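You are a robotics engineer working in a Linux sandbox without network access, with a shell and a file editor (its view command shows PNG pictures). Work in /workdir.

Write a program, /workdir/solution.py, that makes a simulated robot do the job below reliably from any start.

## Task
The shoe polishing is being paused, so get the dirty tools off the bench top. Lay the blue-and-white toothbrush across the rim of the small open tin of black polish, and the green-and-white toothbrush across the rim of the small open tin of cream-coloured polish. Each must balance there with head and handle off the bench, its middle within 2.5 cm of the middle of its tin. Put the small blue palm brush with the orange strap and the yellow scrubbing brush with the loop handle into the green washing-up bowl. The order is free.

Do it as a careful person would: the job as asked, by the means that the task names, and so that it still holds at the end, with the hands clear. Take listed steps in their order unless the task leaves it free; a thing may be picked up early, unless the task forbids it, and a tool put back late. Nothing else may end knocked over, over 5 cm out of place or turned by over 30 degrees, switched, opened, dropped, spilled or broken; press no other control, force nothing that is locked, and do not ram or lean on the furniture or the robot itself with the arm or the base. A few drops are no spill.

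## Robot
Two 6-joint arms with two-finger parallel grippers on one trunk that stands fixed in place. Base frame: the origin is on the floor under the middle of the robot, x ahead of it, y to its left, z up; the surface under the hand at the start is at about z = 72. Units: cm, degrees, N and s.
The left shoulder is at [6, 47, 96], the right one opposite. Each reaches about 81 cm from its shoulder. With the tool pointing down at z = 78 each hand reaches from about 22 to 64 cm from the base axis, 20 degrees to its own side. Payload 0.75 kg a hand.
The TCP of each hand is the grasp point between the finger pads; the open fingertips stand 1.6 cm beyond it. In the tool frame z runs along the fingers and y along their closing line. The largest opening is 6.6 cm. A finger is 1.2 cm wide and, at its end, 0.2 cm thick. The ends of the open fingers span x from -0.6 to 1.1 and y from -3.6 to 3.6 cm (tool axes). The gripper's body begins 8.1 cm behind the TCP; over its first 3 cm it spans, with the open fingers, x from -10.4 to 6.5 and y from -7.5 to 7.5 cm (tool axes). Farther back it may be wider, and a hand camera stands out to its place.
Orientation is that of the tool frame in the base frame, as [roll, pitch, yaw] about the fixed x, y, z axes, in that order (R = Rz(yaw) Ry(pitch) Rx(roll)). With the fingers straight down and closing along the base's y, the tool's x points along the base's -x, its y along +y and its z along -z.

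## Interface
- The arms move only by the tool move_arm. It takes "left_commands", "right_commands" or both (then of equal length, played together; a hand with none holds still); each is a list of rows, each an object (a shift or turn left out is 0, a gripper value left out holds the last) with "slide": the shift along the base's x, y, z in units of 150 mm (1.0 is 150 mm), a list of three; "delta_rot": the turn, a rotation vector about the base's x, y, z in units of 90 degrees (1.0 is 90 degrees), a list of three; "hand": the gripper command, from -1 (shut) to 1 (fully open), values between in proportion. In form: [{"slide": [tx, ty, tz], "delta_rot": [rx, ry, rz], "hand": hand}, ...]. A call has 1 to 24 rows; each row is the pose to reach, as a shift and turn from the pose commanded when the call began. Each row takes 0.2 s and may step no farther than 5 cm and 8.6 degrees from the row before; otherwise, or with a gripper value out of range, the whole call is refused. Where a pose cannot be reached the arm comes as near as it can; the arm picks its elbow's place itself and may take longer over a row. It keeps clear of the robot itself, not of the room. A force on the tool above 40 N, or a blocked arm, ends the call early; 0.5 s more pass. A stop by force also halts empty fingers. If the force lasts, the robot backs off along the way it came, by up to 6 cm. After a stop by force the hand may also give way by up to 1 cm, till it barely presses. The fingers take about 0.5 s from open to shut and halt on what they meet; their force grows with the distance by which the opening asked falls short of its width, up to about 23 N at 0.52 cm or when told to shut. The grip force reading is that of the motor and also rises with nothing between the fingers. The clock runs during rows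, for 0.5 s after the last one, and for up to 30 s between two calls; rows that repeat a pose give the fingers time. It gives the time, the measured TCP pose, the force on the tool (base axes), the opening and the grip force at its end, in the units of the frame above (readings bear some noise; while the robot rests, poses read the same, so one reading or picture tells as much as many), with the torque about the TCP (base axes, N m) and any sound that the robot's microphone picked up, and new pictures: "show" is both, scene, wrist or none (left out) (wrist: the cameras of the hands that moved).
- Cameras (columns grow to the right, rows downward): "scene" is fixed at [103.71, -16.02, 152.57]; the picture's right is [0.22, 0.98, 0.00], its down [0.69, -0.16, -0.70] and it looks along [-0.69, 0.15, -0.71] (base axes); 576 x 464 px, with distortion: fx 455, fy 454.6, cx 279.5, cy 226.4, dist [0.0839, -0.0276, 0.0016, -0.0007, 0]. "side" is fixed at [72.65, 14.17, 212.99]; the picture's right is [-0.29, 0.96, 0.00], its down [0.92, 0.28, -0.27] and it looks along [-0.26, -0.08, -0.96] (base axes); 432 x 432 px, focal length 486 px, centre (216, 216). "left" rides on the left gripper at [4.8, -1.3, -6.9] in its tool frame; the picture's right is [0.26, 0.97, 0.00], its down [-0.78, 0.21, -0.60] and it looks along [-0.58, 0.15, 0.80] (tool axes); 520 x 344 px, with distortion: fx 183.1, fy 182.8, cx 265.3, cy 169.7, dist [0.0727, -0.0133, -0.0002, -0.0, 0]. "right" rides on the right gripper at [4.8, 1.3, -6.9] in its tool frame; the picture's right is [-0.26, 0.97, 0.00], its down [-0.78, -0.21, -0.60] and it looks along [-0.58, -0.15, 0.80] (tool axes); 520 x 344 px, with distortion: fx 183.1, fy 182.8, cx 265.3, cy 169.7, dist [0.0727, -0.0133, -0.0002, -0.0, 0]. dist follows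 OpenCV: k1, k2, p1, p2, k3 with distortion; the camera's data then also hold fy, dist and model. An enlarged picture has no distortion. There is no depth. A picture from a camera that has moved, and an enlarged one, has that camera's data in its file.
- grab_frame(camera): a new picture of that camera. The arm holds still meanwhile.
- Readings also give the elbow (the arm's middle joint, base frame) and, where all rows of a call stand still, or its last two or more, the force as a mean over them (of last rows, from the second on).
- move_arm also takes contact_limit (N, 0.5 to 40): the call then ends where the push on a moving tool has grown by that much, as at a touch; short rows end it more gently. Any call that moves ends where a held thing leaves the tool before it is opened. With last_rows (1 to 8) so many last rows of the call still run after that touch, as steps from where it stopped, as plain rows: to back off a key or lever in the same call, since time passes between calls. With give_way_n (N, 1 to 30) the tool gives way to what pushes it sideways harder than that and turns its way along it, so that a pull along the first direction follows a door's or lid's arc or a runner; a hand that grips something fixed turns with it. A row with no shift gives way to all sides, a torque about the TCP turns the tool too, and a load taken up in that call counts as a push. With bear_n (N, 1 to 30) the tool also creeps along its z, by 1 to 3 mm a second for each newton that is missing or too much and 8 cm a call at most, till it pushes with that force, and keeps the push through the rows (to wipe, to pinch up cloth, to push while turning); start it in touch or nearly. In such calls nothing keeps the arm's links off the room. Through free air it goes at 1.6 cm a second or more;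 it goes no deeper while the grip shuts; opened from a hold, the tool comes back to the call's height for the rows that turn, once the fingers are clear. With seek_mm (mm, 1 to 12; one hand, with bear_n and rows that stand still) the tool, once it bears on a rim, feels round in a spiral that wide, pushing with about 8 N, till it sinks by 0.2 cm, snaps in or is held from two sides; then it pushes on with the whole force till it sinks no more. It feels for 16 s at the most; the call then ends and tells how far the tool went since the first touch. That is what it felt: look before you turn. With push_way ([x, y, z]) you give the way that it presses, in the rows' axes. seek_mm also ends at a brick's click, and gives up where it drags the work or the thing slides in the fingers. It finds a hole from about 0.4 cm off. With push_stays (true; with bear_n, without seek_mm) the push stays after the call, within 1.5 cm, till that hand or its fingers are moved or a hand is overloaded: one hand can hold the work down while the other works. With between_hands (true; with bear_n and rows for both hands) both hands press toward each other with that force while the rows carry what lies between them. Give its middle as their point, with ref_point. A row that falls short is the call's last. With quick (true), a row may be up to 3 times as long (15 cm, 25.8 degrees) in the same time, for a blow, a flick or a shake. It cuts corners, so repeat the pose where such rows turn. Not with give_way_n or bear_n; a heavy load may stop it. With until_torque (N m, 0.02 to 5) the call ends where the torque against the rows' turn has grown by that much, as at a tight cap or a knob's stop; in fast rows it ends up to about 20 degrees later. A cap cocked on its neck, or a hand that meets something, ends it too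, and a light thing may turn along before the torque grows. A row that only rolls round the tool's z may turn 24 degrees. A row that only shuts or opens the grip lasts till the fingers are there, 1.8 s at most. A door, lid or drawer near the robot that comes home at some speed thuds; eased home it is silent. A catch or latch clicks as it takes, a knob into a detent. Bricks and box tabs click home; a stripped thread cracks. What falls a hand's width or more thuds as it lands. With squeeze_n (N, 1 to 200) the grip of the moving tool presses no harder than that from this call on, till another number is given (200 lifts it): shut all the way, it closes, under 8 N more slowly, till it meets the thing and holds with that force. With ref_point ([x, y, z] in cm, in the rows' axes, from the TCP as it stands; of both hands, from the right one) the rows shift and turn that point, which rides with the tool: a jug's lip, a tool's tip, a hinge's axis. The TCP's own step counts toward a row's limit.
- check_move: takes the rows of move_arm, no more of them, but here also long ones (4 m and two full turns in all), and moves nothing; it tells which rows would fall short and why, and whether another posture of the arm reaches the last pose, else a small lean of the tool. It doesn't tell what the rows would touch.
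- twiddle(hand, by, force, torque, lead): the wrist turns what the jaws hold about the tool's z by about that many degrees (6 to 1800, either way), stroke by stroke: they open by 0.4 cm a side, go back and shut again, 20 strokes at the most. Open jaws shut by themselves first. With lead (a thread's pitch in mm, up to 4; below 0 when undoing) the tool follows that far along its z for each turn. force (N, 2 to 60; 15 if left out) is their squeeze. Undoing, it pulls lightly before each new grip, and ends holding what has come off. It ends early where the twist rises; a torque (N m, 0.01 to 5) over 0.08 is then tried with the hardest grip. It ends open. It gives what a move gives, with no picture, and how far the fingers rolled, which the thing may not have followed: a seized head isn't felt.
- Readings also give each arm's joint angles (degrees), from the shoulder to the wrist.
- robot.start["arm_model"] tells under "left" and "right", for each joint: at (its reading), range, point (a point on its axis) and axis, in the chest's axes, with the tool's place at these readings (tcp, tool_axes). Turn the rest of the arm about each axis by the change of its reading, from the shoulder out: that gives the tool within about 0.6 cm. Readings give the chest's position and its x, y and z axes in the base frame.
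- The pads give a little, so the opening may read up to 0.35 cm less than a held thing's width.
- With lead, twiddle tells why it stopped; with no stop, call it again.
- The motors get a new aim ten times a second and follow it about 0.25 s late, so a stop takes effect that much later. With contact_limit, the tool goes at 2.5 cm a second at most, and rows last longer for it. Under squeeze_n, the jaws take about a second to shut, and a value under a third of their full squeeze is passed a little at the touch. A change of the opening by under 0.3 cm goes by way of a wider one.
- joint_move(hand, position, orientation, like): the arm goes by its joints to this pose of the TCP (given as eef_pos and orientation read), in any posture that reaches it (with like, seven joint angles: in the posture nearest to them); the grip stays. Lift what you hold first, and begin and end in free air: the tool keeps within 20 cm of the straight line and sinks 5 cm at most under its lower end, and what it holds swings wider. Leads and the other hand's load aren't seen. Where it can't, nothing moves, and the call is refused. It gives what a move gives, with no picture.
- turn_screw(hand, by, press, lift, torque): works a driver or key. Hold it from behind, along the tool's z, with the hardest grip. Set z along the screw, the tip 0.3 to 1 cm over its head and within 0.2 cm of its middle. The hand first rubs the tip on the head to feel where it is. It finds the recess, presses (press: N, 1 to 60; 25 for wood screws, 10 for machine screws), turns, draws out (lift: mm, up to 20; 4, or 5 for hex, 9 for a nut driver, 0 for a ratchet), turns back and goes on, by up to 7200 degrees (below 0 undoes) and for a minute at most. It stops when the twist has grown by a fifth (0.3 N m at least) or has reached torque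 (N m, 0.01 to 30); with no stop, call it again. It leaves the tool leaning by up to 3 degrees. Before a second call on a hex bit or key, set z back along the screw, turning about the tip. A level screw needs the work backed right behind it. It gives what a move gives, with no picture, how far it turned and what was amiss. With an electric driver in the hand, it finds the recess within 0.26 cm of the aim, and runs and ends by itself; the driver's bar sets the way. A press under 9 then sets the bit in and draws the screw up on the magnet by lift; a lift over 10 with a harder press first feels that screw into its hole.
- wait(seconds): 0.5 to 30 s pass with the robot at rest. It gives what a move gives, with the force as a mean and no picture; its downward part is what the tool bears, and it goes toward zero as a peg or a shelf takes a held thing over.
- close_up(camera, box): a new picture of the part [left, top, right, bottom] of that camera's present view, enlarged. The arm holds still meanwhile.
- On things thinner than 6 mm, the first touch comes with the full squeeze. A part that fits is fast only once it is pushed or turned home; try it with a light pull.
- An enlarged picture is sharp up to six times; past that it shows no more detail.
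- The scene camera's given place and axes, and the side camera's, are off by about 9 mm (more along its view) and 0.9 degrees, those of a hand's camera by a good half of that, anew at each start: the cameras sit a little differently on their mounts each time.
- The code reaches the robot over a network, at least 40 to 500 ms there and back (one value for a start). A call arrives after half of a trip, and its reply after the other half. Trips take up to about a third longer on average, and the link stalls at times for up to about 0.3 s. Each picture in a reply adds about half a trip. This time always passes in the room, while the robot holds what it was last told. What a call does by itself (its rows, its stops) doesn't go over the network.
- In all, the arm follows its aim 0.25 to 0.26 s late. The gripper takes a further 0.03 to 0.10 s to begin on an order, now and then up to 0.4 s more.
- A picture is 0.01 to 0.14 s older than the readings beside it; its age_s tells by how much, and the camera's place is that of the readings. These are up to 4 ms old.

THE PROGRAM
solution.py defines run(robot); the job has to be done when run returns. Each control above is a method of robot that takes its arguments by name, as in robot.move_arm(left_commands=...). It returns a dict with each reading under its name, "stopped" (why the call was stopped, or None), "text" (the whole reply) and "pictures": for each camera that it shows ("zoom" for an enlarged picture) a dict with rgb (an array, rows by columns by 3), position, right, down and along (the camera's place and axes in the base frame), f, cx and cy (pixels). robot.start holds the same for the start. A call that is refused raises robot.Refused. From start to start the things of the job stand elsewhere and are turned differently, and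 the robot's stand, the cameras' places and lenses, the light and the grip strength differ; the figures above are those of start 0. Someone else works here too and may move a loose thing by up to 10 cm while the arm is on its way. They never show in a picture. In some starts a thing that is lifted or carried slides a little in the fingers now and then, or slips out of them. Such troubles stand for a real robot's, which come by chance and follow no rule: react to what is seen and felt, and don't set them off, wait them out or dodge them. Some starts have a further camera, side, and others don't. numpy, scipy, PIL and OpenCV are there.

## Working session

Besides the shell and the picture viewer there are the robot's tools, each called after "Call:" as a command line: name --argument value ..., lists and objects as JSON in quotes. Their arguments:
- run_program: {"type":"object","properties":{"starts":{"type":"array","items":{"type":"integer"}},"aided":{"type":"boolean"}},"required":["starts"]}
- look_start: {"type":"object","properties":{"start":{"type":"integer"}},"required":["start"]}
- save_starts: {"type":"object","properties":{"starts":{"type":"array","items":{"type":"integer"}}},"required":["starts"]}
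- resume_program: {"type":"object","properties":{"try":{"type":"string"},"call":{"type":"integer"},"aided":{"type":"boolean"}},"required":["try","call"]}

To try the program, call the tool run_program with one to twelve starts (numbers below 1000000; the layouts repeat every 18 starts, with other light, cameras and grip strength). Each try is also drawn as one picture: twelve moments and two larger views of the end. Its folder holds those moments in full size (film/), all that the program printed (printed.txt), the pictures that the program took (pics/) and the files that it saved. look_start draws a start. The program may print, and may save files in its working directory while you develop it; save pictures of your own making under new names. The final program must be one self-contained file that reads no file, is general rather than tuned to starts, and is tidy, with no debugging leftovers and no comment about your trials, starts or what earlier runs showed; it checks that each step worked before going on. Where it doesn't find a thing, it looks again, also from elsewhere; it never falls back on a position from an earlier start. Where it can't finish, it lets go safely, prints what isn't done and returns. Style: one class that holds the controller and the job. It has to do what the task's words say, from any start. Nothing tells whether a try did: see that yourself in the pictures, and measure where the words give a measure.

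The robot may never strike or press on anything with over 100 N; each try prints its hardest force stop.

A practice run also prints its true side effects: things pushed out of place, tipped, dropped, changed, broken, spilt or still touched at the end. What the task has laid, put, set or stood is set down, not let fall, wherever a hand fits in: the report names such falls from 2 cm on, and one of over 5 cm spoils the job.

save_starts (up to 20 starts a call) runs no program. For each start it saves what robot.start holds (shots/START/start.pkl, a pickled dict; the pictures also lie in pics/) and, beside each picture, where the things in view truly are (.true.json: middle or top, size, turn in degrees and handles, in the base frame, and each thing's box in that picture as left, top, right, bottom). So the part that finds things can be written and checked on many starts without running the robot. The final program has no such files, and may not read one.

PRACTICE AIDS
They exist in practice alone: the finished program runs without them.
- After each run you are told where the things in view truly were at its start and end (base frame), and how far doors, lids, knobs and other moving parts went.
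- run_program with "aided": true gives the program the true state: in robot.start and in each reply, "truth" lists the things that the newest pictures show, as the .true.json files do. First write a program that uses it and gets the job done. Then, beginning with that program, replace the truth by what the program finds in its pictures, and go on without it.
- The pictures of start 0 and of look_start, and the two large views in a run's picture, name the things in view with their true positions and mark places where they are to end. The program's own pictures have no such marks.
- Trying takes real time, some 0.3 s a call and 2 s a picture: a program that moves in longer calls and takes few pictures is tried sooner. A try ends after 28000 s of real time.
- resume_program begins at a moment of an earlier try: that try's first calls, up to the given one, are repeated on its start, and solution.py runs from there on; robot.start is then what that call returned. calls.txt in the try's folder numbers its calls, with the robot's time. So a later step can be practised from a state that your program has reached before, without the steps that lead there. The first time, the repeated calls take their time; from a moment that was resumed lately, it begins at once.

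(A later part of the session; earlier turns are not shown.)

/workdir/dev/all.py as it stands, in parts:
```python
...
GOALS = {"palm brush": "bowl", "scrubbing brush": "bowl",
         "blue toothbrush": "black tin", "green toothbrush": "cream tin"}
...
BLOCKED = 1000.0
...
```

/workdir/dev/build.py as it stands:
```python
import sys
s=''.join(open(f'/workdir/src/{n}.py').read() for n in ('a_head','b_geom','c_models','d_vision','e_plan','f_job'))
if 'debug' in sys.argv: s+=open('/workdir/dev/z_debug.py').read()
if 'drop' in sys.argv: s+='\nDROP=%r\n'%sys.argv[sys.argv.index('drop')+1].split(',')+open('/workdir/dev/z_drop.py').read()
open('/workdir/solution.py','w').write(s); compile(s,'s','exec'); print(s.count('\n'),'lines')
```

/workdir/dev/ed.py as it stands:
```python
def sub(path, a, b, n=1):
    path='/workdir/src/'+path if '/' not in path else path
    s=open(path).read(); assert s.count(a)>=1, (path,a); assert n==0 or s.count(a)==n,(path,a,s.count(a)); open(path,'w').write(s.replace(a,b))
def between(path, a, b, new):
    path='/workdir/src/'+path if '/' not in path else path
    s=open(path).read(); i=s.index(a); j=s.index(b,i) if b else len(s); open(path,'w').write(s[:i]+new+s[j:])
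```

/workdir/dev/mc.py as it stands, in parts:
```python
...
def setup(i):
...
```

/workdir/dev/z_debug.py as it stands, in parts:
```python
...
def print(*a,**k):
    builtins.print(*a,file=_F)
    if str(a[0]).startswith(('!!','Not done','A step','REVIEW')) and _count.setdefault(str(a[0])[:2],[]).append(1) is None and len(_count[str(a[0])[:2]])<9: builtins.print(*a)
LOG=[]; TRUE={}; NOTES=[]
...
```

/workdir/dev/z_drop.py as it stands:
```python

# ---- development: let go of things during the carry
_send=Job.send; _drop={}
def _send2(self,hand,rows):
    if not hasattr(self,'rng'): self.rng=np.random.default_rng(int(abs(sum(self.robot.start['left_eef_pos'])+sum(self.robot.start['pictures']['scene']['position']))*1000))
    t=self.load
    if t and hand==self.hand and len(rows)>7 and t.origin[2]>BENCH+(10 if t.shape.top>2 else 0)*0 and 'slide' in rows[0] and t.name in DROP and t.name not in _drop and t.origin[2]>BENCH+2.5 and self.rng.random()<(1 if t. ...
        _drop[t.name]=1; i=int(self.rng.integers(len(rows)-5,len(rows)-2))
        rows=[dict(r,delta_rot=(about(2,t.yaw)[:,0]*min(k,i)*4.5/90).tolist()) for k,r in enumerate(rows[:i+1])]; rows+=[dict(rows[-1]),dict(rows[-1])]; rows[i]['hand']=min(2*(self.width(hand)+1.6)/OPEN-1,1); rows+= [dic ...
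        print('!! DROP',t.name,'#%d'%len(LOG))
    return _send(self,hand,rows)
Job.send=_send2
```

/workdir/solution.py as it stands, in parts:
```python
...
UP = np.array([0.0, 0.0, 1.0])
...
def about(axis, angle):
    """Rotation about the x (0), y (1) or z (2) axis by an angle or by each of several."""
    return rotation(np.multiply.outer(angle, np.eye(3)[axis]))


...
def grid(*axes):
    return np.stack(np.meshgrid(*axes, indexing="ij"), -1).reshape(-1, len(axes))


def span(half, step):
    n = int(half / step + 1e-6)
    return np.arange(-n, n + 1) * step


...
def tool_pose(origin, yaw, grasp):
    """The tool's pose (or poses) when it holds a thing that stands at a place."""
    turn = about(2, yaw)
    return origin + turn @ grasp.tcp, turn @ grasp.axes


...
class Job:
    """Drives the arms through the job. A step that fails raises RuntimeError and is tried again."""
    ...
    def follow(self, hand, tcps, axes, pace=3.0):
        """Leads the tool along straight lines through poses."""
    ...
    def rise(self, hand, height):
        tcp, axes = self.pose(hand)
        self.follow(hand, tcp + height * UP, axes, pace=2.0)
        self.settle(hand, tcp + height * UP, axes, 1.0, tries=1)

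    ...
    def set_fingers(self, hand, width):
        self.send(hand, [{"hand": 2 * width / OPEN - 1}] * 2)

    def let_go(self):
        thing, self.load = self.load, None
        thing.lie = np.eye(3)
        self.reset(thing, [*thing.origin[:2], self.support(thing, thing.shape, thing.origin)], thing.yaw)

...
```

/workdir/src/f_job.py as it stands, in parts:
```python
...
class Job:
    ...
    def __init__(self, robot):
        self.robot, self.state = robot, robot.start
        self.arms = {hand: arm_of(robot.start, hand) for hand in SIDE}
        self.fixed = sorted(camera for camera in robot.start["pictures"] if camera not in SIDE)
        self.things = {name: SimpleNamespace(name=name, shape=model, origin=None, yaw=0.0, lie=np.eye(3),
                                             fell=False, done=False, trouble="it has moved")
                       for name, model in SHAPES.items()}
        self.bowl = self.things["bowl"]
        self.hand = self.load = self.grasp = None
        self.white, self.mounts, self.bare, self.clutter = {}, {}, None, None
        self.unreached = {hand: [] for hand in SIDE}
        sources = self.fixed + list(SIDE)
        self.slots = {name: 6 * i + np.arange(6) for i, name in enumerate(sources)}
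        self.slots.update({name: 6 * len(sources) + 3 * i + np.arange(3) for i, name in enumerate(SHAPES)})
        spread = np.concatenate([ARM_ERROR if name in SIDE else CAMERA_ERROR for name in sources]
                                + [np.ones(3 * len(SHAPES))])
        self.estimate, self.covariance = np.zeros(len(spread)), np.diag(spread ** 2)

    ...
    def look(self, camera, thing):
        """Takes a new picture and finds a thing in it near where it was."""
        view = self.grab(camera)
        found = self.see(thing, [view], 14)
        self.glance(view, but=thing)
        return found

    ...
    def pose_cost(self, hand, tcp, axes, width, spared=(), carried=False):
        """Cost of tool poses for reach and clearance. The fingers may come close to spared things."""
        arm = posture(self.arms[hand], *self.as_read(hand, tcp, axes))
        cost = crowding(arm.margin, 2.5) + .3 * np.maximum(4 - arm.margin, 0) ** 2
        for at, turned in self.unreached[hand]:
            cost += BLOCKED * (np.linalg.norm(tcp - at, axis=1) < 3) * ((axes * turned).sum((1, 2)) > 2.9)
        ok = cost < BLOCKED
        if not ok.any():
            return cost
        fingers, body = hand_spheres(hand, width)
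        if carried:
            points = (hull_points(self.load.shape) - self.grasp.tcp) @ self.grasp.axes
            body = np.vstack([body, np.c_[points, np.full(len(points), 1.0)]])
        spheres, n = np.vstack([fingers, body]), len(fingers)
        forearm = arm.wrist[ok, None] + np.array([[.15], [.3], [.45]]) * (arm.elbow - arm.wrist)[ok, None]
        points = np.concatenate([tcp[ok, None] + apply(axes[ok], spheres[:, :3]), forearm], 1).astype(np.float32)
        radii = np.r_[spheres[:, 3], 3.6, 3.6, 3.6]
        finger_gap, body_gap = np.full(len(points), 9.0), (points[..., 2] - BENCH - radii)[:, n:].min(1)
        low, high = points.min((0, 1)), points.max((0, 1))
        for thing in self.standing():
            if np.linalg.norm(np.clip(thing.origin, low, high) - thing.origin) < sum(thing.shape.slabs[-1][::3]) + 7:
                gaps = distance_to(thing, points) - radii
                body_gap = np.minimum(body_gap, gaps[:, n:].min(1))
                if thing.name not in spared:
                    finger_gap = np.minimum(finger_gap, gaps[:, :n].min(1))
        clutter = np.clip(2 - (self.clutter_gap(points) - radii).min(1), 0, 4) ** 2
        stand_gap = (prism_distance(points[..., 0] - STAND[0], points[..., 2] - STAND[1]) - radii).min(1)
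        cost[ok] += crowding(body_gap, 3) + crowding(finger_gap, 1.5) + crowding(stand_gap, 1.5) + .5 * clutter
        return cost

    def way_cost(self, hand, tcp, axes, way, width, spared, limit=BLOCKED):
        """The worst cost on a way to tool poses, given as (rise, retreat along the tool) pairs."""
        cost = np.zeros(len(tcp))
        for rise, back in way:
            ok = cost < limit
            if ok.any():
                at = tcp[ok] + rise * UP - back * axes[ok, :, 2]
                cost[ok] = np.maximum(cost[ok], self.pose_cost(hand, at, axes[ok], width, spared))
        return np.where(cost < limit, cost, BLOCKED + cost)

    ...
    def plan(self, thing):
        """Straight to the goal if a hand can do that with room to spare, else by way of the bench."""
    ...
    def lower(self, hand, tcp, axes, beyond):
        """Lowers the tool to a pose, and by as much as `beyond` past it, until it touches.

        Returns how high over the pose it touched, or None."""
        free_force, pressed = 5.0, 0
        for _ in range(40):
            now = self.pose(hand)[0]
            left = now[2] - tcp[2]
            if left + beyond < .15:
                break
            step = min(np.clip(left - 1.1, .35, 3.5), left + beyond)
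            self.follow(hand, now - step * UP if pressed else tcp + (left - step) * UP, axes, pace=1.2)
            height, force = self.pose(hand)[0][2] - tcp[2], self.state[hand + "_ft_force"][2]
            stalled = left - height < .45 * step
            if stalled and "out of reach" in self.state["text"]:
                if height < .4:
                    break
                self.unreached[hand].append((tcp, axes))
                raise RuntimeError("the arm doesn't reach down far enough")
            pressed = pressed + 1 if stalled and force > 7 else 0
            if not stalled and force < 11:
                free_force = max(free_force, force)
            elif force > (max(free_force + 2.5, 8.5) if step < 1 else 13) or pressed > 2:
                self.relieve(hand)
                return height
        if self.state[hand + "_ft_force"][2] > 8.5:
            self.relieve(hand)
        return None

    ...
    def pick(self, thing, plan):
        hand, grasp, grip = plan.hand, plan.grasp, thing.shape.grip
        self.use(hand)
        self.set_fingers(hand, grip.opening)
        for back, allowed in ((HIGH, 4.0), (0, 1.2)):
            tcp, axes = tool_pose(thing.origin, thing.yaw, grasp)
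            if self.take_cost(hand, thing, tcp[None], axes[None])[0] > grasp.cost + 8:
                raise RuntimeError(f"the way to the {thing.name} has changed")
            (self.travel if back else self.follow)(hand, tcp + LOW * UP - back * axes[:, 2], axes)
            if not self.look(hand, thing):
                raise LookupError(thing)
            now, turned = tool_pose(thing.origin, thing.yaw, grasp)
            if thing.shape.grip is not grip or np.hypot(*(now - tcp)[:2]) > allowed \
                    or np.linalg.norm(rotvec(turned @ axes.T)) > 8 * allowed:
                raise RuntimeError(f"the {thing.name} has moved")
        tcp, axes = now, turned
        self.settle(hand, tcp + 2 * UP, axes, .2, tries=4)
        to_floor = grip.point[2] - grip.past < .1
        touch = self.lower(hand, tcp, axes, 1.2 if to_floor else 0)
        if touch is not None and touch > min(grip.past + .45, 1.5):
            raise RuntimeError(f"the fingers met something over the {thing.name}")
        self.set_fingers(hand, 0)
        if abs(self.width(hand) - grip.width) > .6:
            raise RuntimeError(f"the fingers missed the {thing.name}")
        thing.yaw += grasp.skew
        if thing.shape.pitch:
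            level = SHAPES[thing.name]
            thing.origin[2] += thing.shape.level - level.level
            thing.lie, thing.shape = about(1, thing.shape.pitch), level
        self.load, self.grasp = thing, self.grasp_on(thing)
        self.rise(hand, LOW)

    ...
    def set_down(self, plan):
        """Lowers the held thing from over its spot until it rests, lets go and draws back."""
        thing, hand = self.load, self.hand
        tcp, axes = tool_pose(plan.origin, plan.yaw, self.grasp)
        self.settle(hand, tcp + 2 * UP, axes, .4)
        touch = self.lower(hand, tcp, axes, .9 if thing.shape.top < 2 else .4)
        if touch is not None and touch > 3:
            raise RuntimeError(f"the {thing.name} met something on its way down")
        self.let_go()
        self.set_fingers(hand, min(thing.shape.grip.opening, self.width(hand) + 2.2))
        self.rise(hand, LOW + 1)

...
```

View /workdir/dev/a.png

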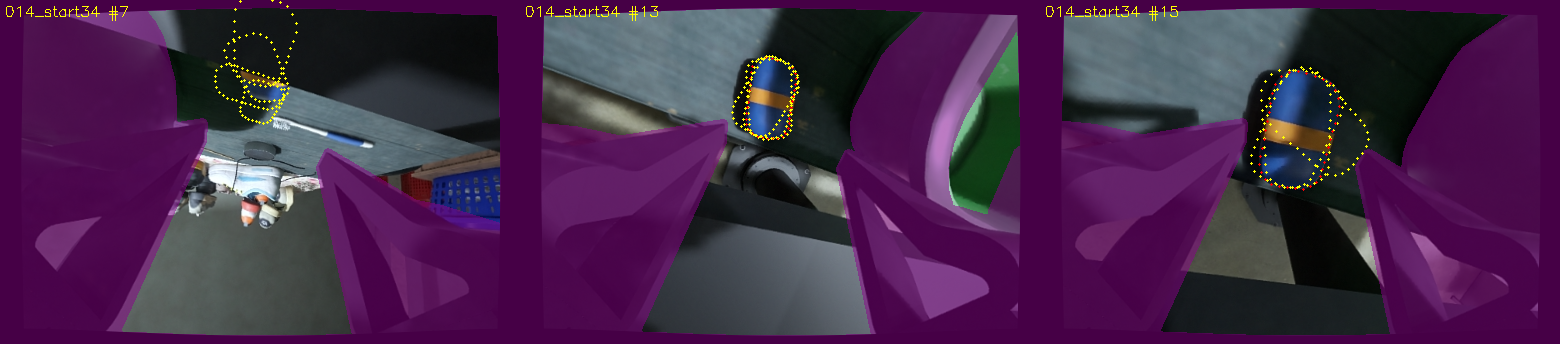

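```bash
cd /workdir/dev; export OMP_NUM_THREADS=1; python3 - <<'E'
from ed import *
f='f_job.py'
sub(f,"self.unreached = {hand","self.failed = {hand")
sub(f,"""        for at, turned in self.unreached[hand]:
            cost += BLOCKED * (np""","""        for at, turned in self.failed[hand]:
            cost += 15 * (np""")
sub(f,"""                self.unreached[hand].append((tcp, axes))
                raise RuntimeError("the arm doesn't reach down far enough")
""","""                raise self.shun(tcp, axes, RuntimeError("the arm doesn't reach down far enough"))
""")
sub(f,"""    def way_cost(""","""    def shun(self, tcp, axes, error):
        \"\"\"Notes the pose at which an error arose, so that the next try goes another way.\"\"\"
        self.failed[self.hand].append((tcp, axes))
        return error

    def way_cost(""")
sub(f,"""            if not self.look(hand, thing):
                raise LookupError(thing)
""","""            if not self.look(hand, thing):
                raise self.shun(tcp, axes, LookupError(thing))
""")
sub(f,'raise RuntimeError(f"the fingers met something over the {thing.name}")','raise self.shun(tcp, axes, RuntimeError(f"the fingers met something over the {thing.name}"))')
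sub(f,'raise RuntimeError(f"the fingers missed the {thing.name}")','raise self.shun(tcp, axes, RuntimeError(f"the fingers missed the {thing.name}"))')
sub(f,'raise RuntimeError(f"the {thing.name} met something on its way down")','raise self.shun(tcp, axes, RuntimeError(f"the {thing.name} met something on its way down"))')
E
cat > pl.py <<'E'
"""plans at the true places of the layouts"""
from mc import *
def one(i):
    J=setup(i); s='%2d'%i
    for n in GOALS:
        t=J.things[n]; p=J.plan(t)
        s+=' | '+('%s %s %4.1f/%4.1f tilt %2.0f'%(p.hand[0],'R' if p.goal is None else ' ',p.cost,p.grasp.cost,np.degrees(np.arccos(-p.grasp.axes[2,2]))) if p else 'NONE')
        if p: t.origin,t.yaw,t.done=p.origin.copy(),p.yaw,True
    return s
if __name__=='__main__': print('\n'.join(Pool(2).map(one,range(18),1)))
E
time python3 pl.py
```

```text
 0 | l    5.0/ 0.0 tilt  0 | r    2.3/ 0.4 tilt 16 | l    0.0/ 0.0 tilt  0 | r    0.1/ 0.0 tilt  0
 1 | l    1.8/ 0.0 tilt  0 | r    2.1/ 0.1 tilt  8 | l    0.0/ 0.0 tilt  0 | r    0.5/ 0.4 tilt 16
 2 | l    3.1/ 0.2 tilt  8 | r    1.1/ 0.1 tilt  8 | l    0.2/ 0.1 tilt  8 | r    1.6/ 1.0 tilt 24
 3 | l R  3.5/ 0.0 tilt  0 | r    0.0/ 0.0 tilt  0 | l    0.0/ 0.0 tilt  0 | r    8.0/ 6.4 tilt 19
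 4 | l    4.1/ 2.5 tilt 13 | r    3.5/ 0.4 tilt 16 | l    0.0/ 0.0 tilt  0 | r    0.0/ 0.0 tilt  0
 5 | l    2.4/ 0.1 tilt  0 | r    0.5/ 0.1 tilt  8 | l    0.0/ 0.0 tilt  0 | r    0.1/ 0.1 tilt  8
 6 | l    1.2/ 0.0 tilt  0 | r    1.3/ 0.1 tilt  8 | l    0.0/ 0.0 tilt  0 | r    1.8/ 1.0 tilt 24
 7 | l    2.3/ 1.0 tilt 24 | r    0.5/ 0.1 tilt  8 | l    0.0/ 0.0 tilt  0 | r    0.7/ 0.4 tilt 16
 8 | l    2.0/ 0.1 tilt  8 | r    4.2/ 0.4 tilt 16 | l    0.0/ 0.0 tilt  0 | r    0.0/ 0.0 tilt  0
 9 | l    1.9/ 1.1 tilt 24 | r    1.5/ 0.4 tilt 16 | l    0.0/ 0.0 tilt  0 | r    1.1/ 0.4 tilt 16
10 | l    3.4/ 0.0 tilt  0 | r    3.4/ 0.4 tilt 16 | l    0.0/ 0.0 tilt  0 | r    1.8/ 1.3 tilt 24
11 | l    8.6/ 2.9 tilt 19 | r    2.3/ 0.1 tilt  8 | l    0.0/ 0.0 tilt  0 | r    0.4/ 0.2 tilt  8
12 | l    1.0/ 0.4 tilt 16 | r    2.3/ 0.1 tilt  8 | l    0.0/ 0.0 tilt  0 | r    2.6/ 1.0 tilt 16
13 | l    1.7/ 1.0 tilt 24 | r    9.4/ 2.0 tilt 24 | l    0.0/ 0.0 tilt  0 | r    0.7/ 0.4 tilt 16
14 | l    3.8/ 1.3 tilt 24 | r    0.7/ 0.1 tilt  8 | l    0.0/ 0.0 tilt  0 | r    2.3/ 1.0 tilt 24
15 | l    1.3/ 0.1 tilt  8 | r    1.4/ 0.1 tilt  8 | l    0.0/ 0.0 tilt  0 | r    1.1/ 1.0 tilt 16
16 | l   12.4/11.3 tilt 26 | r    2.2/ 2.2 tilt 13 | l    0.0/ 0.0 tilt  0 | r    0.2/ 0.0 tilt  0
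17 | l    6.9/ 3.3 tilt 26 | r    8.9/ 1.8 tilt 32 | l    0.0/ 0.0 tilt  0 | r    1.2/ 0.4 tilt 16
real	1m48.417s
user	3m26.128s
sys	0m2.363s
```

```bash
cd /workdir; cat > dev/z_lean.py <<'E'

# ---- development: lay toothbrushes off the middle once, and force awkward grasps
_sd=Job.set_down; _off={}
def _rng(self):
    if not hasattr(self,'rng'): self.rng=np.random.default_rng(int(abs(sum(self.robot.start['left_eef_pos'])+sum(self.robot.start['pictures']['scene']['position']))*1000))
    return self.rng
def _sd2(self,plan):
    t=self.load
    if 'tooth' in t.name and t.name not in _off:
        _off[t.name]=1; d=_rng(self).choice([-1,1])*_rng(self).uniform(4,9); a=_rng(self).uniform(-2,2)
        plan.origin=plan.origin+about(2,plan.yaw)@[d,a,0]; print('!! OFF',t.name,'%.1f %.1f'%(d,a),'#%d'%len(LOG))
        tcp,axes=tool_pose(plan.origin,plan.yaw,self.grasp)
        self.follow(self.hand,tcp+4*UP,axes); self.follow(self.hand,tcp+.8*UP,axes)
        self.let_go(); self.set_fingers(self.hand,3.8); self.rise(self.hand,5); return
    return _sd(self,plan)
Job.set_down=_sd2
_g=grasps; _wt=Job.ways_to_take
def _wt2(self,hand,thing,awkward=False):
    global grasps
    if 'tooth' in thing.name or self.failed[hand].__len__()>2: return _wt(self,hand,thing,awkward)
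    if thing.name not in _off: _off[thing.name]=_rng(self).integers(4)
    kind=_off[thing.name]
    def g(model,awkward):
        out=[]
        for w,(flip,lean,roll,skew,shift) in zip(_g(model,True),grid([0,180],span(56,8),span(20,10),span(20,10),span(1,1))):
            if [abs(skew)==20 and abs(lean)>=48, abs(roll)==20 and abs(lean)>=32, abs(shift)==1 and abs(skew)==10 and abs(roll)==10 and abs(lean)>=32,abs(roll)==20 and abs(skew)==20][kind]: w.cost=w.cost*.3; out.append(w)
        return out
    grasps=g
    try: r=_wt(self,hand,thing,True)
    finally: grasps=_g
    return r
Job.ways_to_take=_wt2
_pk=Job.pick
def _pk2(self,t,p):
    if 'tooth' not in t.name: print('!! KIND',t.name,_off.get(t.name))
    return _pk(self,t,p)
Job.pick=_pk2
E
sed -i "s|^open('/workdir/solution.py'|if 'lean' in sys.argv: s+=open('/workdir/dev/z_lean.py').read()\nopen('/workdir/solution.py'|" dev/build.py; sed -i 's/<9: builtins/<14: builtins/' dev/z_debug.py; python3 dev/build.py debug lean
```

```text
1502 lines
```

Call:
run_program --starts '[0,1,5,7,8,10,12,15]' --aided true

```text
start 0: the program ran to its end; ended at 588 s after 281 calls; force stops 0; side effects: none; picture: runs/016_start0/film.png
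truly, at the start (base frame, cm): toothbrush middle [41.6, 25.9, 72.8], turned -90.0 degrees; tin of black polish middle [48.0, 38.3, 73.0], turned 102.0 degrees; toothbrush middle [42.9, -40.1, 72.8], turned -90.0 degrees; tin of clear polish middle [54.3, -29.2, 73.0], turned -44.0 degrees; blue palm brush middle [34.0, 40.1, 73.4], turned -28.0 degrees; washing up bowl middle [38.8, -3.0, 79.5], turned 175.0 degrees; scrubbing brush middle [32.7, -33.6, 76.2], turned -47.0 degrees
truly, at the end (base frame, cm): toothbrush middle [48.1, 38.0, 74.8], turned -40.0 degrees; tin of black polish middle [47.8, 38.4, 73.0], turned 102.0 degrees; toothbrush middle [58.8, -24.7, 74.4], turned -130.0 degrees; tin of clear polish middle [54.3, -29.2, 73.0], turned -44.0 degrees; blue palm brush middle [30.9, -5.6, 73.8], turned 33.0 degrees; washing up bowl middle [38.8, -3.0, 79.5], turned 175.0 degrees; scrubbing brush middle [40.8, -3.0, 76.6], turned 145.0 degrees; shoe cleaner spray trigger middle [56.0, -48.1, 90.0], turned to -0.0 degrees (shut 0.0, open 20.0); shoe cleaner spray middle [57.0, -51.0, 83.2], turned -70.0 degrees; sponge middle [60.0, -40.0, 73.6]
truly, parts that move: shoe cleaner spray trigger turns from 0 (shut) to 20 (open) degrees: -0 at the start, -0 to -0 on the way, -0 at the end
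!! KIND palm brush 2
!! KIND scrubbing brush 1
!! OFF blue toothbrush 8.2 -1.7 #100
!! #109 pick  the blue toothbrush has moved
!! OFF green toothbrush -8.0 1.0 #158
!! #166 pick  the green toothbrush has moved
!! #171 pick  the green toothbrush has moved
!! #175 pick  the green toothbrush has moved
!! #179 pick  the green toothbrush has moved
!! #183 pick  the green toothbrush has moved
!! #188 pick  the green toothbrush has moved
!! #192 pick  the green toothbrush has moved
REVIEW ['green toothbrush']
!! #202 pick  the green toothbrush has moved
REVIEW ['green toothbrush']
REVIEW ['green toothbrush']
Not done: the green toothbrush isn't at the cream tin (the green toothbrush has moved).

start 1: the program ran to its end; ended at 451 s after 248 calls; force stops 0; side effects: none; picture: runs/016_start1/film.png
truly, at the start (base frame, cm): toothbrush middle [42.2, 37.9, 72.8], turned -90.0 degrees; tin of black polish middle [50.3, 39.6, 73.0], turned 113.0 degrees; toothbrush middle [37.5, -31.5, 72.8], turned -90.0 degrees; tin of clear polish middle [50.1, -22.8, 73.0], turned 165.0 degrees; blue palm brush middle [30.2, 32.8, 73.4], turned 24.0 degrees; washing up bowl middle [40.0, 0.0, 79.5], turned -90.0 degrees; scrubbing brush middle [29.0, -38.4, 76.2], turned -72.0 degrees
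truly, at the end (base frame, cm): toothbrush middle [50.6, 39.4, 74.8], turned -30.0 degrees; tin of black polish middle [50.1, 39.6, 73.0], turned 114.0 degrees; toothbrush middle [49.9, -23.3, 74.8], turned -100.0 degrees; tin of clear polish middle [50.2, -22.7, 73.0], turned 164.0 degrees; blue palm brush middle [43.1, -6.5, 73.8], turned 143.0 degrees; washing up bowl middle [40.0, 0.0, 79.5], turned -90.0 degrees; scrubbing brush middle [41.5, 3.0, 76.6], turned -122.0 degrees; shoe cleaner spray trigger middle [55.9, -48.1, 90.0], turned to -0.0 degrees (shut 0.0, open 20.0); shoe cleaner spray middle [57.0, -51.0, 83.2], turned -70.0 degrees; sponge middle [60.0, -40.0, 73.6]
truly, parts that move: shoe cleaner spray trigger turns from 0 (shut) to 20 (open) degrees: -0 at the start, -0 to -0 on the way, -0 at the end
!! KIND palm brush 3
!! #10 pick  the palm brush has moved
!! KIND palm brush 3
!! #21 pick  the fingers met something over the palm brush
!! KIND palm brush 3
!! #30 pick  the fingers met something over the palm brush
!! KIND palm brush 3
!! #40 pick  the fingers met something over the palm brush
!! KIND palm brush 3
!! KIND scrubbing brush 0
!! OFF blue toothbrush 7.9 -1.6 #142
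!! #150 pick  the blue toothbrush has moved
!! OFF green toothbrush 6.3 -0.4 #202
REVIEW []

start 5: the program ran to its end; ended at 522 s after 315 calls; force stops 0; side effects: none; picture: runs/016_start5/film.png
truly, at the start (base frame, cm): toothbrush middle [38.7, 36.4, 72.8], turned -90.0 degrees; tin of black polish middle [53.9, 32.6, 73.0], turned 97.0 degrees; toothbrush middle [47.1, -29.5, 72.8], turned -90.0 degrees; tin of clear polish middle [57.9, -24.6, 73.0], turned -96.0 degrees; blue palm brush middle [31.9, 40.2, 73.4], turned -43.0 degrees; washing up bowl middle [41.9, -0.6, 79.5], turned 84.0 degrees; scrubbing brush middle [31.6, -38.5, 76.2], turned 44.0 degrees; shoe cleaner spray trigger middle [55.9, -48.1, 90.0], turned to -0.0 degrees (shut 0.0, open 20.0); bamboo lacing stick middle [62.0, 17.5, 72.2], turned 65.0 degrees
truly, at the end (base frame, cm): toothbrush middle [54.5, 31.9, 74.8], turned -93.0 degrees; tin of black polish middle [54.1, 32.4, 73.0], turned 98.0 degrees; toothbrush middle [59.4, -18.8, 74.4], turned -102.0 degrees; tin of clear polish middle [57.9, -24.6, 73.0], turned -96.0 degrees; blue palm brush middle [42.8, -10.0, 73.8], turned -37.0 degrees; washing up bowl middle [41.9, -0.6, 79.5], turned 84.0 degrees; scrubbing brush middle [44.9, 2.2, 76.6], turned -79.0 degrees; shoe cleaner spray trigger middle [55.9, -48.1, 90.0], turned to -0.0 degrees (shut 0.0, open 20.0); shoe cleaner spray middle [57.0, -51.0, 83.2], turned -70.0 degrees; sponge middle [60.0, -40.0, 73.6]
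truly, parts that move: shoe cleaner spray trigger turns from 0 (shut) to 20 (open) degrees: -0 at the start, -0 to -0 on the way, -0 at the end
!! KIND palm brush 1
!! #9 pick lost palm brush
!! KIND palm brush 1
!! KIND scrubbing brush 1
!! OFF blue toothbrush -8.3 1.6 #113
!! #121 pick  the blue toothbrush has moved
!! #124 pick  the blue toothbrush has moved
!! #127 pick  the blue toothbrush has moved
!! #132 pick  the blue toothbrush has moved
!! #137 pick  the blue toothbrush has moved
!! #142 pick  the blue toothbrush has moved
!! #147 pick  the blue toothbrush has moved
!! OFF green toothbrush -8.3 0.5 #171
REVIEW ['blue toothbrush', 'green toothbrush']
REVIEW ['green toothbrush']
REVIEW ['green toothbrush']
Not done: the green toothbrush isn't at the cream tin (the green toothbrush has moved).

start 7: the program ran to its end; ended at 506 s after 268 calls; force stops 2, the hardest at 41 N; side effects: none; picture: runs/016_start7/film.png
truly, at the start (base frame, cm): toothbrush middle [41.0, 34.7, 72.8], turned -90.0 degrees; tin of black polish middle [49.0, 32.5, 73.0], turned 2.0 degrees; toothbrush middle [46.8, -28.7, 72.8], turned -90.0 degrees; tin of clear polish middle [60.7, -22.6, 73.0], turned 101.0 degrees; blue palm brush middle [27.3, 35.0, 73.4], turned 147.0 degrees; washing up bowl middle [38.0, 2.0, 79.5], turned 15.0 degrees; scrubbing brush middle [30.4, -43.1, 76.2], turned -22.0 degrees; bamboo lacing stick middle [62.0, 17.5, 72.2], turned 65.0 degrees
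truly, at the end (base frame, cm): toothbrush middle [48.7, 32.0, 74.8], turned -110.0 degrees; tin of black polish middle [48.7, 32.6, 73.0], turned 2.0 degrees; toothbrush middle [59.8, -23.1, 74.8], turned -130.0 degrees; tin of clear polish middle [60.8, -22.5, 73.0], turned 101.0 degrees; blue palm brush middle [34.1, 5.9, 73.8], turned 26.0 degrees; washing up bowl middle [38.0, 2.0, 79.5], turned 15.0 degrees; scrubbing brush middle [40.6, 1.7, 76.6], turned 30.0 degrees; shoe cleaner spray trigger middle [55.9, -48.1, 90.0], turned to -0.0 degrees (shut 0.0, open 20.0); shoe cleaner spray middle [57.0, -51.0, 83.2], turned -70.0 degrees; sponge middle [60.0, -40.0, 73.6]
truly, parts that move: shoe cleaner spray trigger turns from 0 (shut) to 20 (open) degrees: -0 at the start, -0 to -0 on the way, -0 at the end
!! KIND palm brush 3
!! #10 send  stopped in row 5 (left hand): the force on the tool passed its limit at 40 N (the readings are from after the stop); the commanded pose is now the measured one
!! KIND palm brush 3
!! #18 send  stopped in row 5 (left hand): the force on the tool passed its limit at 41 N (the readings are from after the stop); the commanded pose is now the measured one
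!! KIND palm brush 3
!! #27 pick  the fingers met something over the palm brush
!! KIND palm brush 3
!! KIND scrubbing brush 1
!! OFF blue toothbrush -6.1 -0.7 #117
!! #125 pick  the blue toothbrush has moved
!! OFF green toothbrush 6.3 1.1 #179
!! #188 pick  the green toothbrush has moved
!! #206 spot_for_load  there is no clear place for the green toothbrush
REVIEW ['green toothbrush']
REVIEW []

start 8: the program ran to its end; ended at 488 s after 281 calls; force stops 0; side effects: none; picture: runs/016_start8/film.png
truly, at the start (base frame, cm): toothbrush middle [36.9, 43.8, 72.8], turned -90.0 degrees; tin of black polish middle [52.6, 36.2, 73.0], turned -59.0 degrees; toothbrush middle [40.7, -37.1, 72.8], turned -90.0 degrees; tin of clear polish middle [49.0, -20.8, 73.0], turned -65.0 degrees; blue palm brush middle [27.9, 35.2, 73.4], turned 151.0 degrees; washing up bowl middle [36.8, 5.5, 79.5], turned -179.0 degrees; scrubbing brush middle [31.6, -36.4, 76.2], turned -91.0 degrees
truly, at the end (base frame, cm): toothbrush middle [52.7, 35.7, 74.8], turned -80.0 degrees; tin of black polish middle [52.9, 36.2, 73.0], turned -61.0 degrees; toothbrush middle [48.4, -21.1, 74.8], turned -120.0 degrees; tin of clear polish middle [49.4, -21.0, 73.0], turned -67.0 degrees; blue palm brush middle [44.3, 3.0, 73.8], turned -25.0 degrees; washing up bowl middle [35.9, 6.5, 79.5], turned -179.0 degrees; scrubbing brush middle [38.0, 9.9, 76.6], turned 16.0 degrees; shoe cleaner spray trigger middle [55.9, -43.1, 90.0], turned to -0.0 degrees (shut 0.0, open 20.0); shoe cleaner spray middle [57.0, -46.0, 83.2], turned -70.0 degrees; sponge middle [60.0, -35.0, 73.6]
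truly, parts that move: shoe cleaner spray trigger turns from 0 (shut) to 20 (open) degrees: -0 at the start, -0 to -0 on the way, -0 at the end
!! KIND palm brush 2
!! KIND scrubbing brush 2
!! OFF blue toothbrush 5.4 0.3 #95
!! #103 pick  the blue toothbrush has moved
!! OFF green toothbrush -7.6 1.6 #156
!! #165 pick  the green toothbrush has moved
!! #170 pick  the green toothbrush has moved
!! #175 pick  the green toothbrush has moved
!! #180 pick  the green toothbrush has moved
!! #185 pick  the green toothbrush has moved
!! #190 pick  the green toothbrush has moved
!! #195 pick  the green toothbrush has moved
REVIEW ['green toothbrush']
!! #205 pick  the green toothbrush has moved
REVIEW []

start 10: the program ran to its end; ended at 475 s after 250 calls; force stops 0; side effects: none; picture: runs/016_start10/film.png
truly, at the start (base frame, cm): toothbrush middle [38.8, 35.0, 72.8], turned -90.0 degrees; tin of black polish middle [52.1, 21.1, 73.0], turned -49.0 degrees; toothbrush middle [50.7, -40.7, 72.8], turned -90.0 degrees; tin of clear polish middle [61.6, -22.5, 73.0], turned 26.0 degrees; blue palm brush middle [29.0, 31.4, 73.4], turned 171.0 degrees; washing up bowl middle [38.4, -0.1, 79.5], turned 178.0 degrees; scrubbing brush middle [44.0, -34.7, 76.2], turned -99.0 degrees
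truly, at the end (base frame, cm): toothbrush middle [51.9, 20.4, 74.8], turned -90.0 degrees; tin of black polish middle [52.1, 21.1, 73.0], turned -48.0 degrees; toothbrush middle [61.2, -22.8, 74.8], turned -8.0 degrees; tin of clear polish middle [61.7, -22.5, 73.0], turned 25.0 degrees; blue palm brush middle [30.5, -2.5, 73.8], turned -106.0 degrees; washing up bowl middle [38.4, -0.1, 79.5], turned 178.0 degrees; scrubbing brush middle [39.9, -0.9, 76.6], turned -61.0 degrees; shoe cleaner spray trigger middle [55.9, -53.1, 90.0], turned to -0.0 degrees (shut 0.0, open 20.0); shoe cleaner spray middle [57.0, -56.0, 83.2], turned -70.0 degrees; sponge middle [60.0, -45.0, 73.6]
truly, parts that move: shoe cleaner spray trigger turns from 0 (shut) to 20 (open) degrees: -0 at the start, -0 to -0 on the way, -0 at the end
!! KIND palm brush 1
!! KIND scrubbing brush 3
!! #42 pick  the scrubbing brush has moved
!! KIND scrubbing brush 3
!! OFF blue toothbrush -4.0 1.5 #104
!! #112 pick  the blue toothbrush has moved
!! OFF green toothbrush -4.6 -0.9 #164
!! #175 pick  the green toothbrush has moved
!! #190 spot_for_load  there is no clear place for the green toothbrush
!! #191 spot_for_load  there is no clear place for the green toothbrush
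!! #192 spot_for_load  there is no clear place for the green toothbrush
!! #192 spot_for_load  there is no clear place for the green toothbrush
!! #192 spot_for_load  there is no clear place for the green toothbrush
REVIEW ['green toothbrush']
REVIEW []

start 12: the program ran to its end; ended at 437 s after 216 calls; force stops 0; side effects: none; picture: runs/016_start12/film.png
truly, at the start (base frame, cm): toothbrush middle [40.7, 38.9, 72.8], turned -90.0 degrees; tin of black polish middle [49.0, 31.2, 73.0], turned -99.0 degrees; toothbrush middle [45.2, -25.1, 72.8], turned -90.0 degrees; tin of clear polish middle [58.4, -14.8, 73.0], turned -6.0 degrees; blue palm brush middle [30.3, 36.8, 73.4], turned 59.0 degrees; washing up bowl middle [36.7, 3.9, 79.5], turned 95.0 degrees; scrubbing brush middle [28.8, -38.2, 76.2], turned 179.0 degrees
truly, at the end (base frame, cm): toothbrush middle [48.4, 30.9, 74.8], turned -140.0 degrees; tin of black polish middle [49.6, 30.9, 73.0], turned -98.0 degrees; toothbrush middle [58.7, -13.9, 74.8], turned 78.0 degrees; tin of clear polish middle [58.4, -14.8, 73.0], turned -6.0 degrees; blue palm brush middle [39.5, 9.9, 73.8], turned -106.0 degrees; washing up bowl middle [36.2, 3.9, 79.5], turned 92.0 degrees; scrubbing brush middle [32.2, 4.7, 76.6], turned 104.0 degrees; shoe cleaner spray trigger middle [50.9, -43.1, 90.0], turned to -0.0 degrees (shut 0.0, open 20.0); shoe cleaner spray middle [52.0, -46.0, 83.2], turned -70.0 degrees; sponge middle [55.0, -35.0, 73.6]
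truly, parts that move: shoe cleaner spray trigger turns from 0 (shut) to 20 (open) degrees: -0 at the start, -0 to -0 on the way, -0 at the end
!! KIND palm brush 2
!! KIND scrubbing brush 1
!! #48 pick  the scrubbing brush has moved
!! KIND scrubbing brush 1
!! OFF blue toothbrush -7.8 1.7 #103
!! #111 pick  the blue toothbrush has moved
!! OFF green toothbrush 5.9 -1.1 #164
!! #172 pick  the green toothbrush has moved
REVIEW []

start 15: the program ran to its end; ended at 400 s after 251 calls; force stops 0; side effects: none; picture: runs/016_start15/film.png
truly, at the start (base frame, cm): toothbrush middle [46.2, 42.6, 72.8], turned -90.0 degrees; tin of black polish middle [53.9, 34.8, 73.0], turned -11.0 degrees; toothbrush middle [45.4, -43.3, 72.8], turned -90.0 degrees; tin of clear polish middle [57.8, -25.5, 73.0], turned 95.0 degrees; blue palm brush middle [38.1, 37.6, 73.4], turned -153.0 degrees; washing up bowl middle [34.5, 3.2, 79.5], turned 96.0 degrees; scrubbing brush middle [29.9, -32.5, 76.2], turned 129.0 degrees; bamboo lacing stick middle [62.0, 17.5, 72.2], turned 65.0 degrees
truly, at the end (base frame, cm): toothbrush middle [53.1, 34.4, 74.8], turned -119.0 degrees; tin of black polish middle [54.1, 34.9, 73.0], turned -12.0 degrees; toothbrush middle [57.7, -25.4, 74.8], turned -10.0 degrees; tin of clear polish middle [57.1, -25.0, 73.0], turned 90.0 degrees; blue palm brush middle [32.5, -3.1, 73.8], turned -117.0 degrees; washing up bowl middle [34.5, 3.2, 79.5], turned 96.0 degrees; scrubbing brush middle [36.8, 8.5, 76.6], turned 100.0 degrees; shoe cleaner spray trigger middle [55.9, -48.1, 90.0], turned to -0.0 degrees (shut 0.0, open 20.0); shoe cleaner spray middle [57.0, -51.0, 83.2], turned -70.0 degrees; sponge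 middle [60.0, -40.0, 73.6]
truly, parts that move: shoe cleaner spray trigger turns from 0 (shut) to 20 (open) degrees: -0 at the start, -0 to -0 on the way, -0 at the end
!! KIND palm brush 0
!! KIND scrubbing brush 3
!! #102 send slipped blue toothbrush
!! OFF blue toothbrush -4.4 -1.9 #127
!! #135 pick  the blue toothbrush has moved
!! #139 pick  the blue toothbrush has moved
!! #176 pick  the green toothbrush has moved
!! OFF green toothbrush 5.1 -0.3 #201
!! #209 pick  the green toothbrush has moved
REVIEW []
```

```bash
cd /workdir; for s in 0 5 8; do echo == $s; sed -n '/OFF green/,$p' runs/016_start$s/dbg.txt | grep -E " seen |PLAN|!!" | head -14 | cut -c1-150; done;  sed -n '/OFF blue/,$p' runs/016_start5/dbg.txt | grep -E " seen |PLAN|!!" | head -14 | cut -c1-150; for s in 7 10; do echo == $s; sed -n '/OFF green/,$p' runs/016_start$s/dbg.txt | grep -E " seen |PLAN|!!|touch|load|spot" | head -18 | cut -c1-150; done
```

```text
== 0
!! OFF green toothbrush -8.0 1.0 #158
  #163 seen right green toothbrush [ 61.7  -22.96  72.  ] 232 q0.61 v0.89 c1.00  err [2.9  1.74] 2 tilt 11 z [71.8, 76.9] [ 0.16 -1.34 -0.75  0.04  0.
PLAN green toothbrush right cream tin cost 2.0 take 1.3 [-1.41 -0.    1.81] [-0.41  0.   -0.91] [ 53.96 -29.22  74.  ] 180
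  #166 seen right green toothbrush TOPPLED-11 [ 58.94 -24.71  72.  ] 232 q0.87 v0.66 c1.00  err [ 0.14 -0.01] 2 tilt 11 z [71.8, 76.9] [ 0.16 -1.32 -0
!! #166 pick  the green toothbrush has moved
PLAN green toothbrush right cream tin cost 0.5 take 0.4 [-1.28  0.    2.5 ] [-0.14  0.   -0.99] [ 54.18 -29.68  74.  ] 230
  #171 seen right green toothbrush [ 62.88 -19.72  72.  ] 50 q0.86 v0.68 c1.00  err [4.08 4.98] -180 tilt 11 z [71.8, 76.9] [ 0.14 -1.18 -0.66  0.02  
!! #171 pick  the green toothbrush has moved
PLAN green toothbrush right cream tin cost 1.5 take 1.0 [-1.79  0.    1.81] [ 0.41  0.   -0.91] [ 55.15 -29.12  74.  ] 10
  #175 seen right green toothbrush TOPPLED-11 [ 58.99 -24.72  72.  ] 232 q0.88 v0.67 c1.00  err [ 0.19 -0.02] 2 tilt 11 z [71.8, 76.9] [ 0.23 -1.37 -0
!! #175 pick  the green toothbrush has moved
PLAN green toothbrush right cream tin cost 0.5 take 0.5 [-1.28  0.    2.5 ] [-0.14  0.   -0.99] [ 54.17 -29.68  74.  ] 230
  #179 seen right green toothbrush [ 62.93 -19.72  72.  ] 50 q0.87 v0.68 c1.00  err [4.13 4.98] -180 tilt 11 z [71.8, 76.9] [ 0.2  -1.24 -0.53  0.02  
!! #179 pick  the green toothbrush has moved
== 5
!! OFF green toothbrush -8.3 0.5 #171
  #175 seen right green toothbrush [ 61.15 -12.23  72.  ] 78 q0.81 v0.67 c1.00  err [1.75 6.57] -180 tilt 19 z [71.7, 77.1] [-1.21  0.   -1.56  0.15  
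PLAN green toothbrush right cream tin cost 22.2 take 22.1 [-2.46  0.    1.49] [ 0.53 -0.   -0.85] [ 58.58 -23.93  74.  ] 50
  #178 seen right green toothbrush TOPPLED-11 [ 59.94 -18.87  72.  ] 257 q0.83 v0.96 c1.00  err [ 0.54 -0.07] -1 tilt 19 z [71.7, 77.1] [-1.09  0.13 -
!! #178 pick  the green toothbrush has moved
PLAN green toothbrush right cream tin cost 4.0 take 4.0 [-1.14  0.    2.38] [-0.41  0.   -0.91] [ 57.9  -24.91  74.  ] 240
  #182 seen right green toothbrush TOPPLED11 [ 61.48 -12.63  72.  ] 78 q0.81 v0.74 c1.00  err [2.08 6.17] 180 tilt 19 z [71.7, 77.1] [-1.07  0.13 -1.7
!! #182 pick  the green toothbrush has moved
PLAN green toothbrush right cream tin cost 12.0 take 12.0 [-2.1   0.    2.83] [ 0.64 -0.   -0.77] [ 58.57 -23.95  74.  ] 50
  #185 seen right green toothbrush TOPPLED-11 [ 60.18 -18.9   72.  ] 257 q0.79 v1.00 c1.00  err [ 0.78 -0.1 ] -1 tilt 19 z [71.7, 77.1] [-0.68  0.09 -
!! #185 pick  the green toothbrush has moved
PLAN green toothbrush right cream tin cost 3.9 take 3.9 [-1.14  0.    2.38] [-0.41  0.   -0.91] [ 57.88 -24.95  74.  ] 240
  #188 seen right green toothbrush [ 59.85 -18.49  72.  ] 257 q0.70 v1.00 c1.00  err [0.45 0.31] -1 tilt 19 z [71.7, 77.1] [-0.46  0.24 -1.87  0.1   0
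!! #188 pick  the green toothbrush has moved
== 8
!! OFF green toothbrush -7.6 1.6 #156
  #161 seen right green toothbrush [ 49.57 -13.28  72.  ] -81 q0.69 v0.88 c1.00  err [ 0.17 -0.08] -1 tilt 11 z [71.8, 76.6] [ 1.97 -2.09 -0.41  0.29 
PLAN green toothbrush right cream tin cost 1.0 take 1.0 [-0.86  0.    1.56] [-0.41  0.   -0.91] [ 49.23 -21.05  74.  ] 260
  #165 seen right green toothbrush TOPPLED-11 [ 49.4  -13.05  72.  ] -80 q0.71 v1.00 c1.00  err [-0.    0.15] 0 tilt 11 z [71.8, 76.6] [ 1.98 -2.11 -0
!! #165 pick  the green toothbrush has moved
PLAN green toothbrush right cream tin cost 2.0 take 2.0 [-1.14  0.    2.38] [-0.41  0.   -0.91] [ 49.22 -21.05  74.  ] 260
  #168 seen right green toothbrush TOPPLED-11 [ 49.45 -13.06  72.  ] -80 q0.72 v1.00 c1.00  err [0.05 0.16] -0 tilt 11 z [71.8, 76.6] [ 1.94 -2.35 -0.
  #170 seen right green toothbrush [ 49.43 -13.    72.  ] -79 q0.77 v1.00 c1.00  err [0.03 0.2 ] 1 tilt 11 z [71.8, 76.6] [ 1.88 -2.45 -0.26  0.28  0.
!! #170 pick  the green toothbrush has moved
PLAN green toothbrush right cream tin cost 1.4 take 1.4 [-0.86  0.    1.56] [-0.41  0.   -0.91] [ 49.2  -21.03  74.  ] 260
  #175 seen right green toothbrush TOPPLED-11 [ 49.44 -13.23  72.  ] -80 q0.71 v1.00 c1.00  err [ 0.04 -0.03] 0 tilt 11 z [71.8, 76.6] [ 1.79 -2.28 -0
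!! #175 pick  the green toothbrush has moved
PLAN green toothbrush right cream tin cost 2.0 take 2.0 [-1.14  0.    2.38] [-0.41  0.   -0.91] [ 49.19 -21.03  74.  ] 260
  #178 seen right green toothbrush TOPPLED-11 [ 49.43 -13.07  72.  ] -80 q0.72 v1.00 c1.00  err [0.03 0.07] 0 tilt 11 z [71.8, 76.6] [ 1.89 -2.28 -0.0
!! OFF blue toothbrush -8.3 1.6 #113
  #118 seen left blue toothbrush [56.36 40.12 72.  ] -89 q0.70 v0.90 c1.00  err [ 0.56 -0.08] 0 tilt 9 z [71.8, 76.5] [ 1.96 -2.35 -4.81  0.34 -0.03 -
PLAN blue toothbrush left black tin cost 0.0 take 0.0 [-1.3  0.   1.6] [ 0.  0. -1.] [54.44 32.   74.  ] 260
  #121 seen left blue toothbrush [56.18 46.81 72.  ] 92 q0.81 v0.61 c1.00  err [0.38 6.61] -179 tilt 9 z [71.8, 76.5] [ 2.06 -2.33 -4.83  0.33 -0.02 -
!! #121 pick  the blue toothbrush has moved
PLAN blue toothbrush left black tin cost 0.0 take 0.0 [-1.9  0.   1.6] [ 0.  0. -1.] [54.66 33.19 74.  ] 80
  #124 seen left blue toothbrush [56.33 39.97 72.  ] 270 q0.69 v1.00 c1.00  err [ 0.53 -0.23] -1 tilt 9 z [71.8, 76.5] [ 2.29 -2.23 -4.92  0.32 -0.02 
!! #124 pick  the blue toothbrush has moved
PLAN blue toothbrush left black tin cost 0.0 take 0.0 [-1.3  0.   1.6] [ 0.  0. -1.] [54.45 32.01 74.  ] 260
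  #127 seen left blue toothbrush [56.17 46.88 72.  ] 92 q0.81 v0.61 c1.00  err [0.37 6.68] -179 tilt 9 z [71.8, 76.5] [ 2.4  -2.22 -4.92  0.31 -0.02 -
!! #127 pick  the blue toothbrush has moved
PLAN blue toothbrush left black tin cost 0.0 take 0.0 [-1.9  0.   1.6] [ 0.  0. -1.] [54.67 33.19 74.  ] 80
  #130 seen left blue toothbrush [56.17 46.78 72.  ] 92 q0.67 v0.75 c1.00  err [0.38 6.69] -179 tilt 9 z [71.8, 76.5] [ 2.55 -2.19 -4.95  0.31 -0.01 -
  #132 seen left blue toothbrush [56.42 40.21 72.  ] 272 q0.79 v1.00 c0.98  err [0.62 0.01] 1 tilt 9 z [71.8, 76.5] [ 2.57 -2.15 -4.91  0.29 -0.01 -0.
== 7
!! OFF green toothbrush 6.3 1.1 #179
  #184 seen right green toothbrush [ 57.63 -28.02  72.  ] -130 q0.70 v1.00 c1.00  err [0.23 0.38] 2 tilt 13 z [71.9, 76.8] [-1.42 -0.72  0.34  0.12  0
PLAN green toothbrush right cream tin cost 1.1 take 1.0 [-1.57 -0.    1.77] [-0.28  0.   -0.96] [ 60.44 -22.96  74.  ] 220
  #188 seen right green toothbrush TOPPLED11 [ 58.08 -28.08  72.  ] -131 q0.88 v0.81 c1.00  err [0.68 0.32] 1 tilt 13 z [71.9, 76.8] [-1.16 -0.88  0.0
!! #188 pick  the green toothbrush has moved
PLAN green toothbrush right cream tin cost 0.9 take 0.9 [-1.61  0.    3.22] [-0.28  0.   -0.96] [ 60.44 -22.97  74.  ] 220
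  #191 seen right green toothbrush TOPPLED11 [ 57.94 -28.23  72.  ] -131 q0.90 v0.72 c1.00  err [0.57 0.26] 1 tilt 13 z [71.9, 76.8] [-1.03 -0.66  0.2
  #193 seen right green toothbrush TOPPLED11 [ 58.02 -28.25  72.  ] -131 q0.88 v0.68 c0.99  err [0.6 0.2] 1 tilt 13 z [71.9, 76.8] [-1.28 -0.71  0.21 
  #203 touch 0.22430219315063482
!! #206 spot_for_load  there is no clear place for the green toothbrush
!! #207 spot_for_load  there is no clear place for the green toothbrush
!! #208 spot_for_load  there is no clear place for the green toothbrush
!! #208 spot_for_load  there is no clear place for the green toothbrush
!! #208 spot_for_load  there is no clear place for the green toothbrush
!! #208 spot_for_load  there is no clear place for the green toothbrush
  #216 touch 0.3134951859717887
  #225 seen side bowl [38.05  1.3  72.  ] 15 q0.88 v1.00 c1.00  err [ 0.   -0.42] -1 tilt 0 z [72.0, 87.0] [ 0.33  0.33  0.07 -0.21 -0.07 -0.83]
  #225 seen side palm brush [34.08  5.67 72.5 ] 23 q0.95 v1.00 c0.99  err [ 0.16 -0.02] -1 tilt 0 z [72.4, 75.3] [ 0.34  0.28  0.05 -0.21 -0.05 -0.89]
== 10
!! OFF green toothbrush -4.6 -0.9 #164
  #169 seen right green toothbrush [ 58.67 -22.62  74.  ] -9 q0.69 v0.86 c0.92  err [0.97 0.08] -0 tilt 22 z [71.7, 77.9] [-0.52  0.38  2.26 -0.01 -0.
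PLAN green toothbrush right cream tin cost 0.5 take 0.5 [-1.63  0.    1.77] [ 0.28  0.   -0.96] [ 62.14 -22.55  74.  ] 350
  #173 seen right green toothbrush [ 58.2  -22.88  74.  ] -12 q0.78 v0.88 c0.89  err [0.89 0.02] -1 tilt 22 z [71.7, 77.9] [-0.57 -0.82  2.41  0.06 -0
  #175 seen right green toothbrush TOPPLED-11 [ 58.44 -22.85  72.  ] -10 q0.78 v0.74 c1.00  err [ 0.74 -0.15] -1 tilt 22 z [71.7, 77.9] [-0.14 -0.57  
!! #175 pick  the green toothbrush has moved
PLAN green toothbrush right cream tin cost 0.7 take 0.1 [-2.04  0.    2.5 ] [ 0.14 -0.   -0.99] [ 62.16 -22.48  74.  ] 0
  #181 seen right green toothbrush TOPPLED-11 [ 58.03 -22.27  72.  ] -11 q0.73 v0.83 c1.00  err [ 0.63 -0.03] -1 tilt 22 z [71.7, 77.9] [-1.26 -0.53  
  #183 seen right green toothbrush TOPPLED-11 [ 58.23 -22.63  72.  ] -11 q0.72 v0.76 c1.00  err [0.59 0.02] -2 tilt 22 z [71.7, 77.9] [-1.04 -0.49  2.
  #187 touch None
!! #190 spot_for_load  there is no clear place for the green toothbrush
!! #191 spot_for_load  there is no clear place for the green toothbrush
!! #192 spot_for_load  there is no clear place for the green toothbrush
!! #192 spot_for_load  there is no clear place for the green toothbrush
!! #192 spot_for_load  there is no clear place for the green toothbrush
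!! #192 spot_for_load  there is no clear place for the green toothbrush
  #199 touch 0.6057983424062883
  #209 seen side bowl [38.35 -0.31 72.  ] -2 q0.90 v1.00 c1.00  err [-0.18 -0.06] -0 tilt 0 z [72.0, 87.0] [ 0.42  0.15  0.33 -0.11  0.17 -0.12]
```

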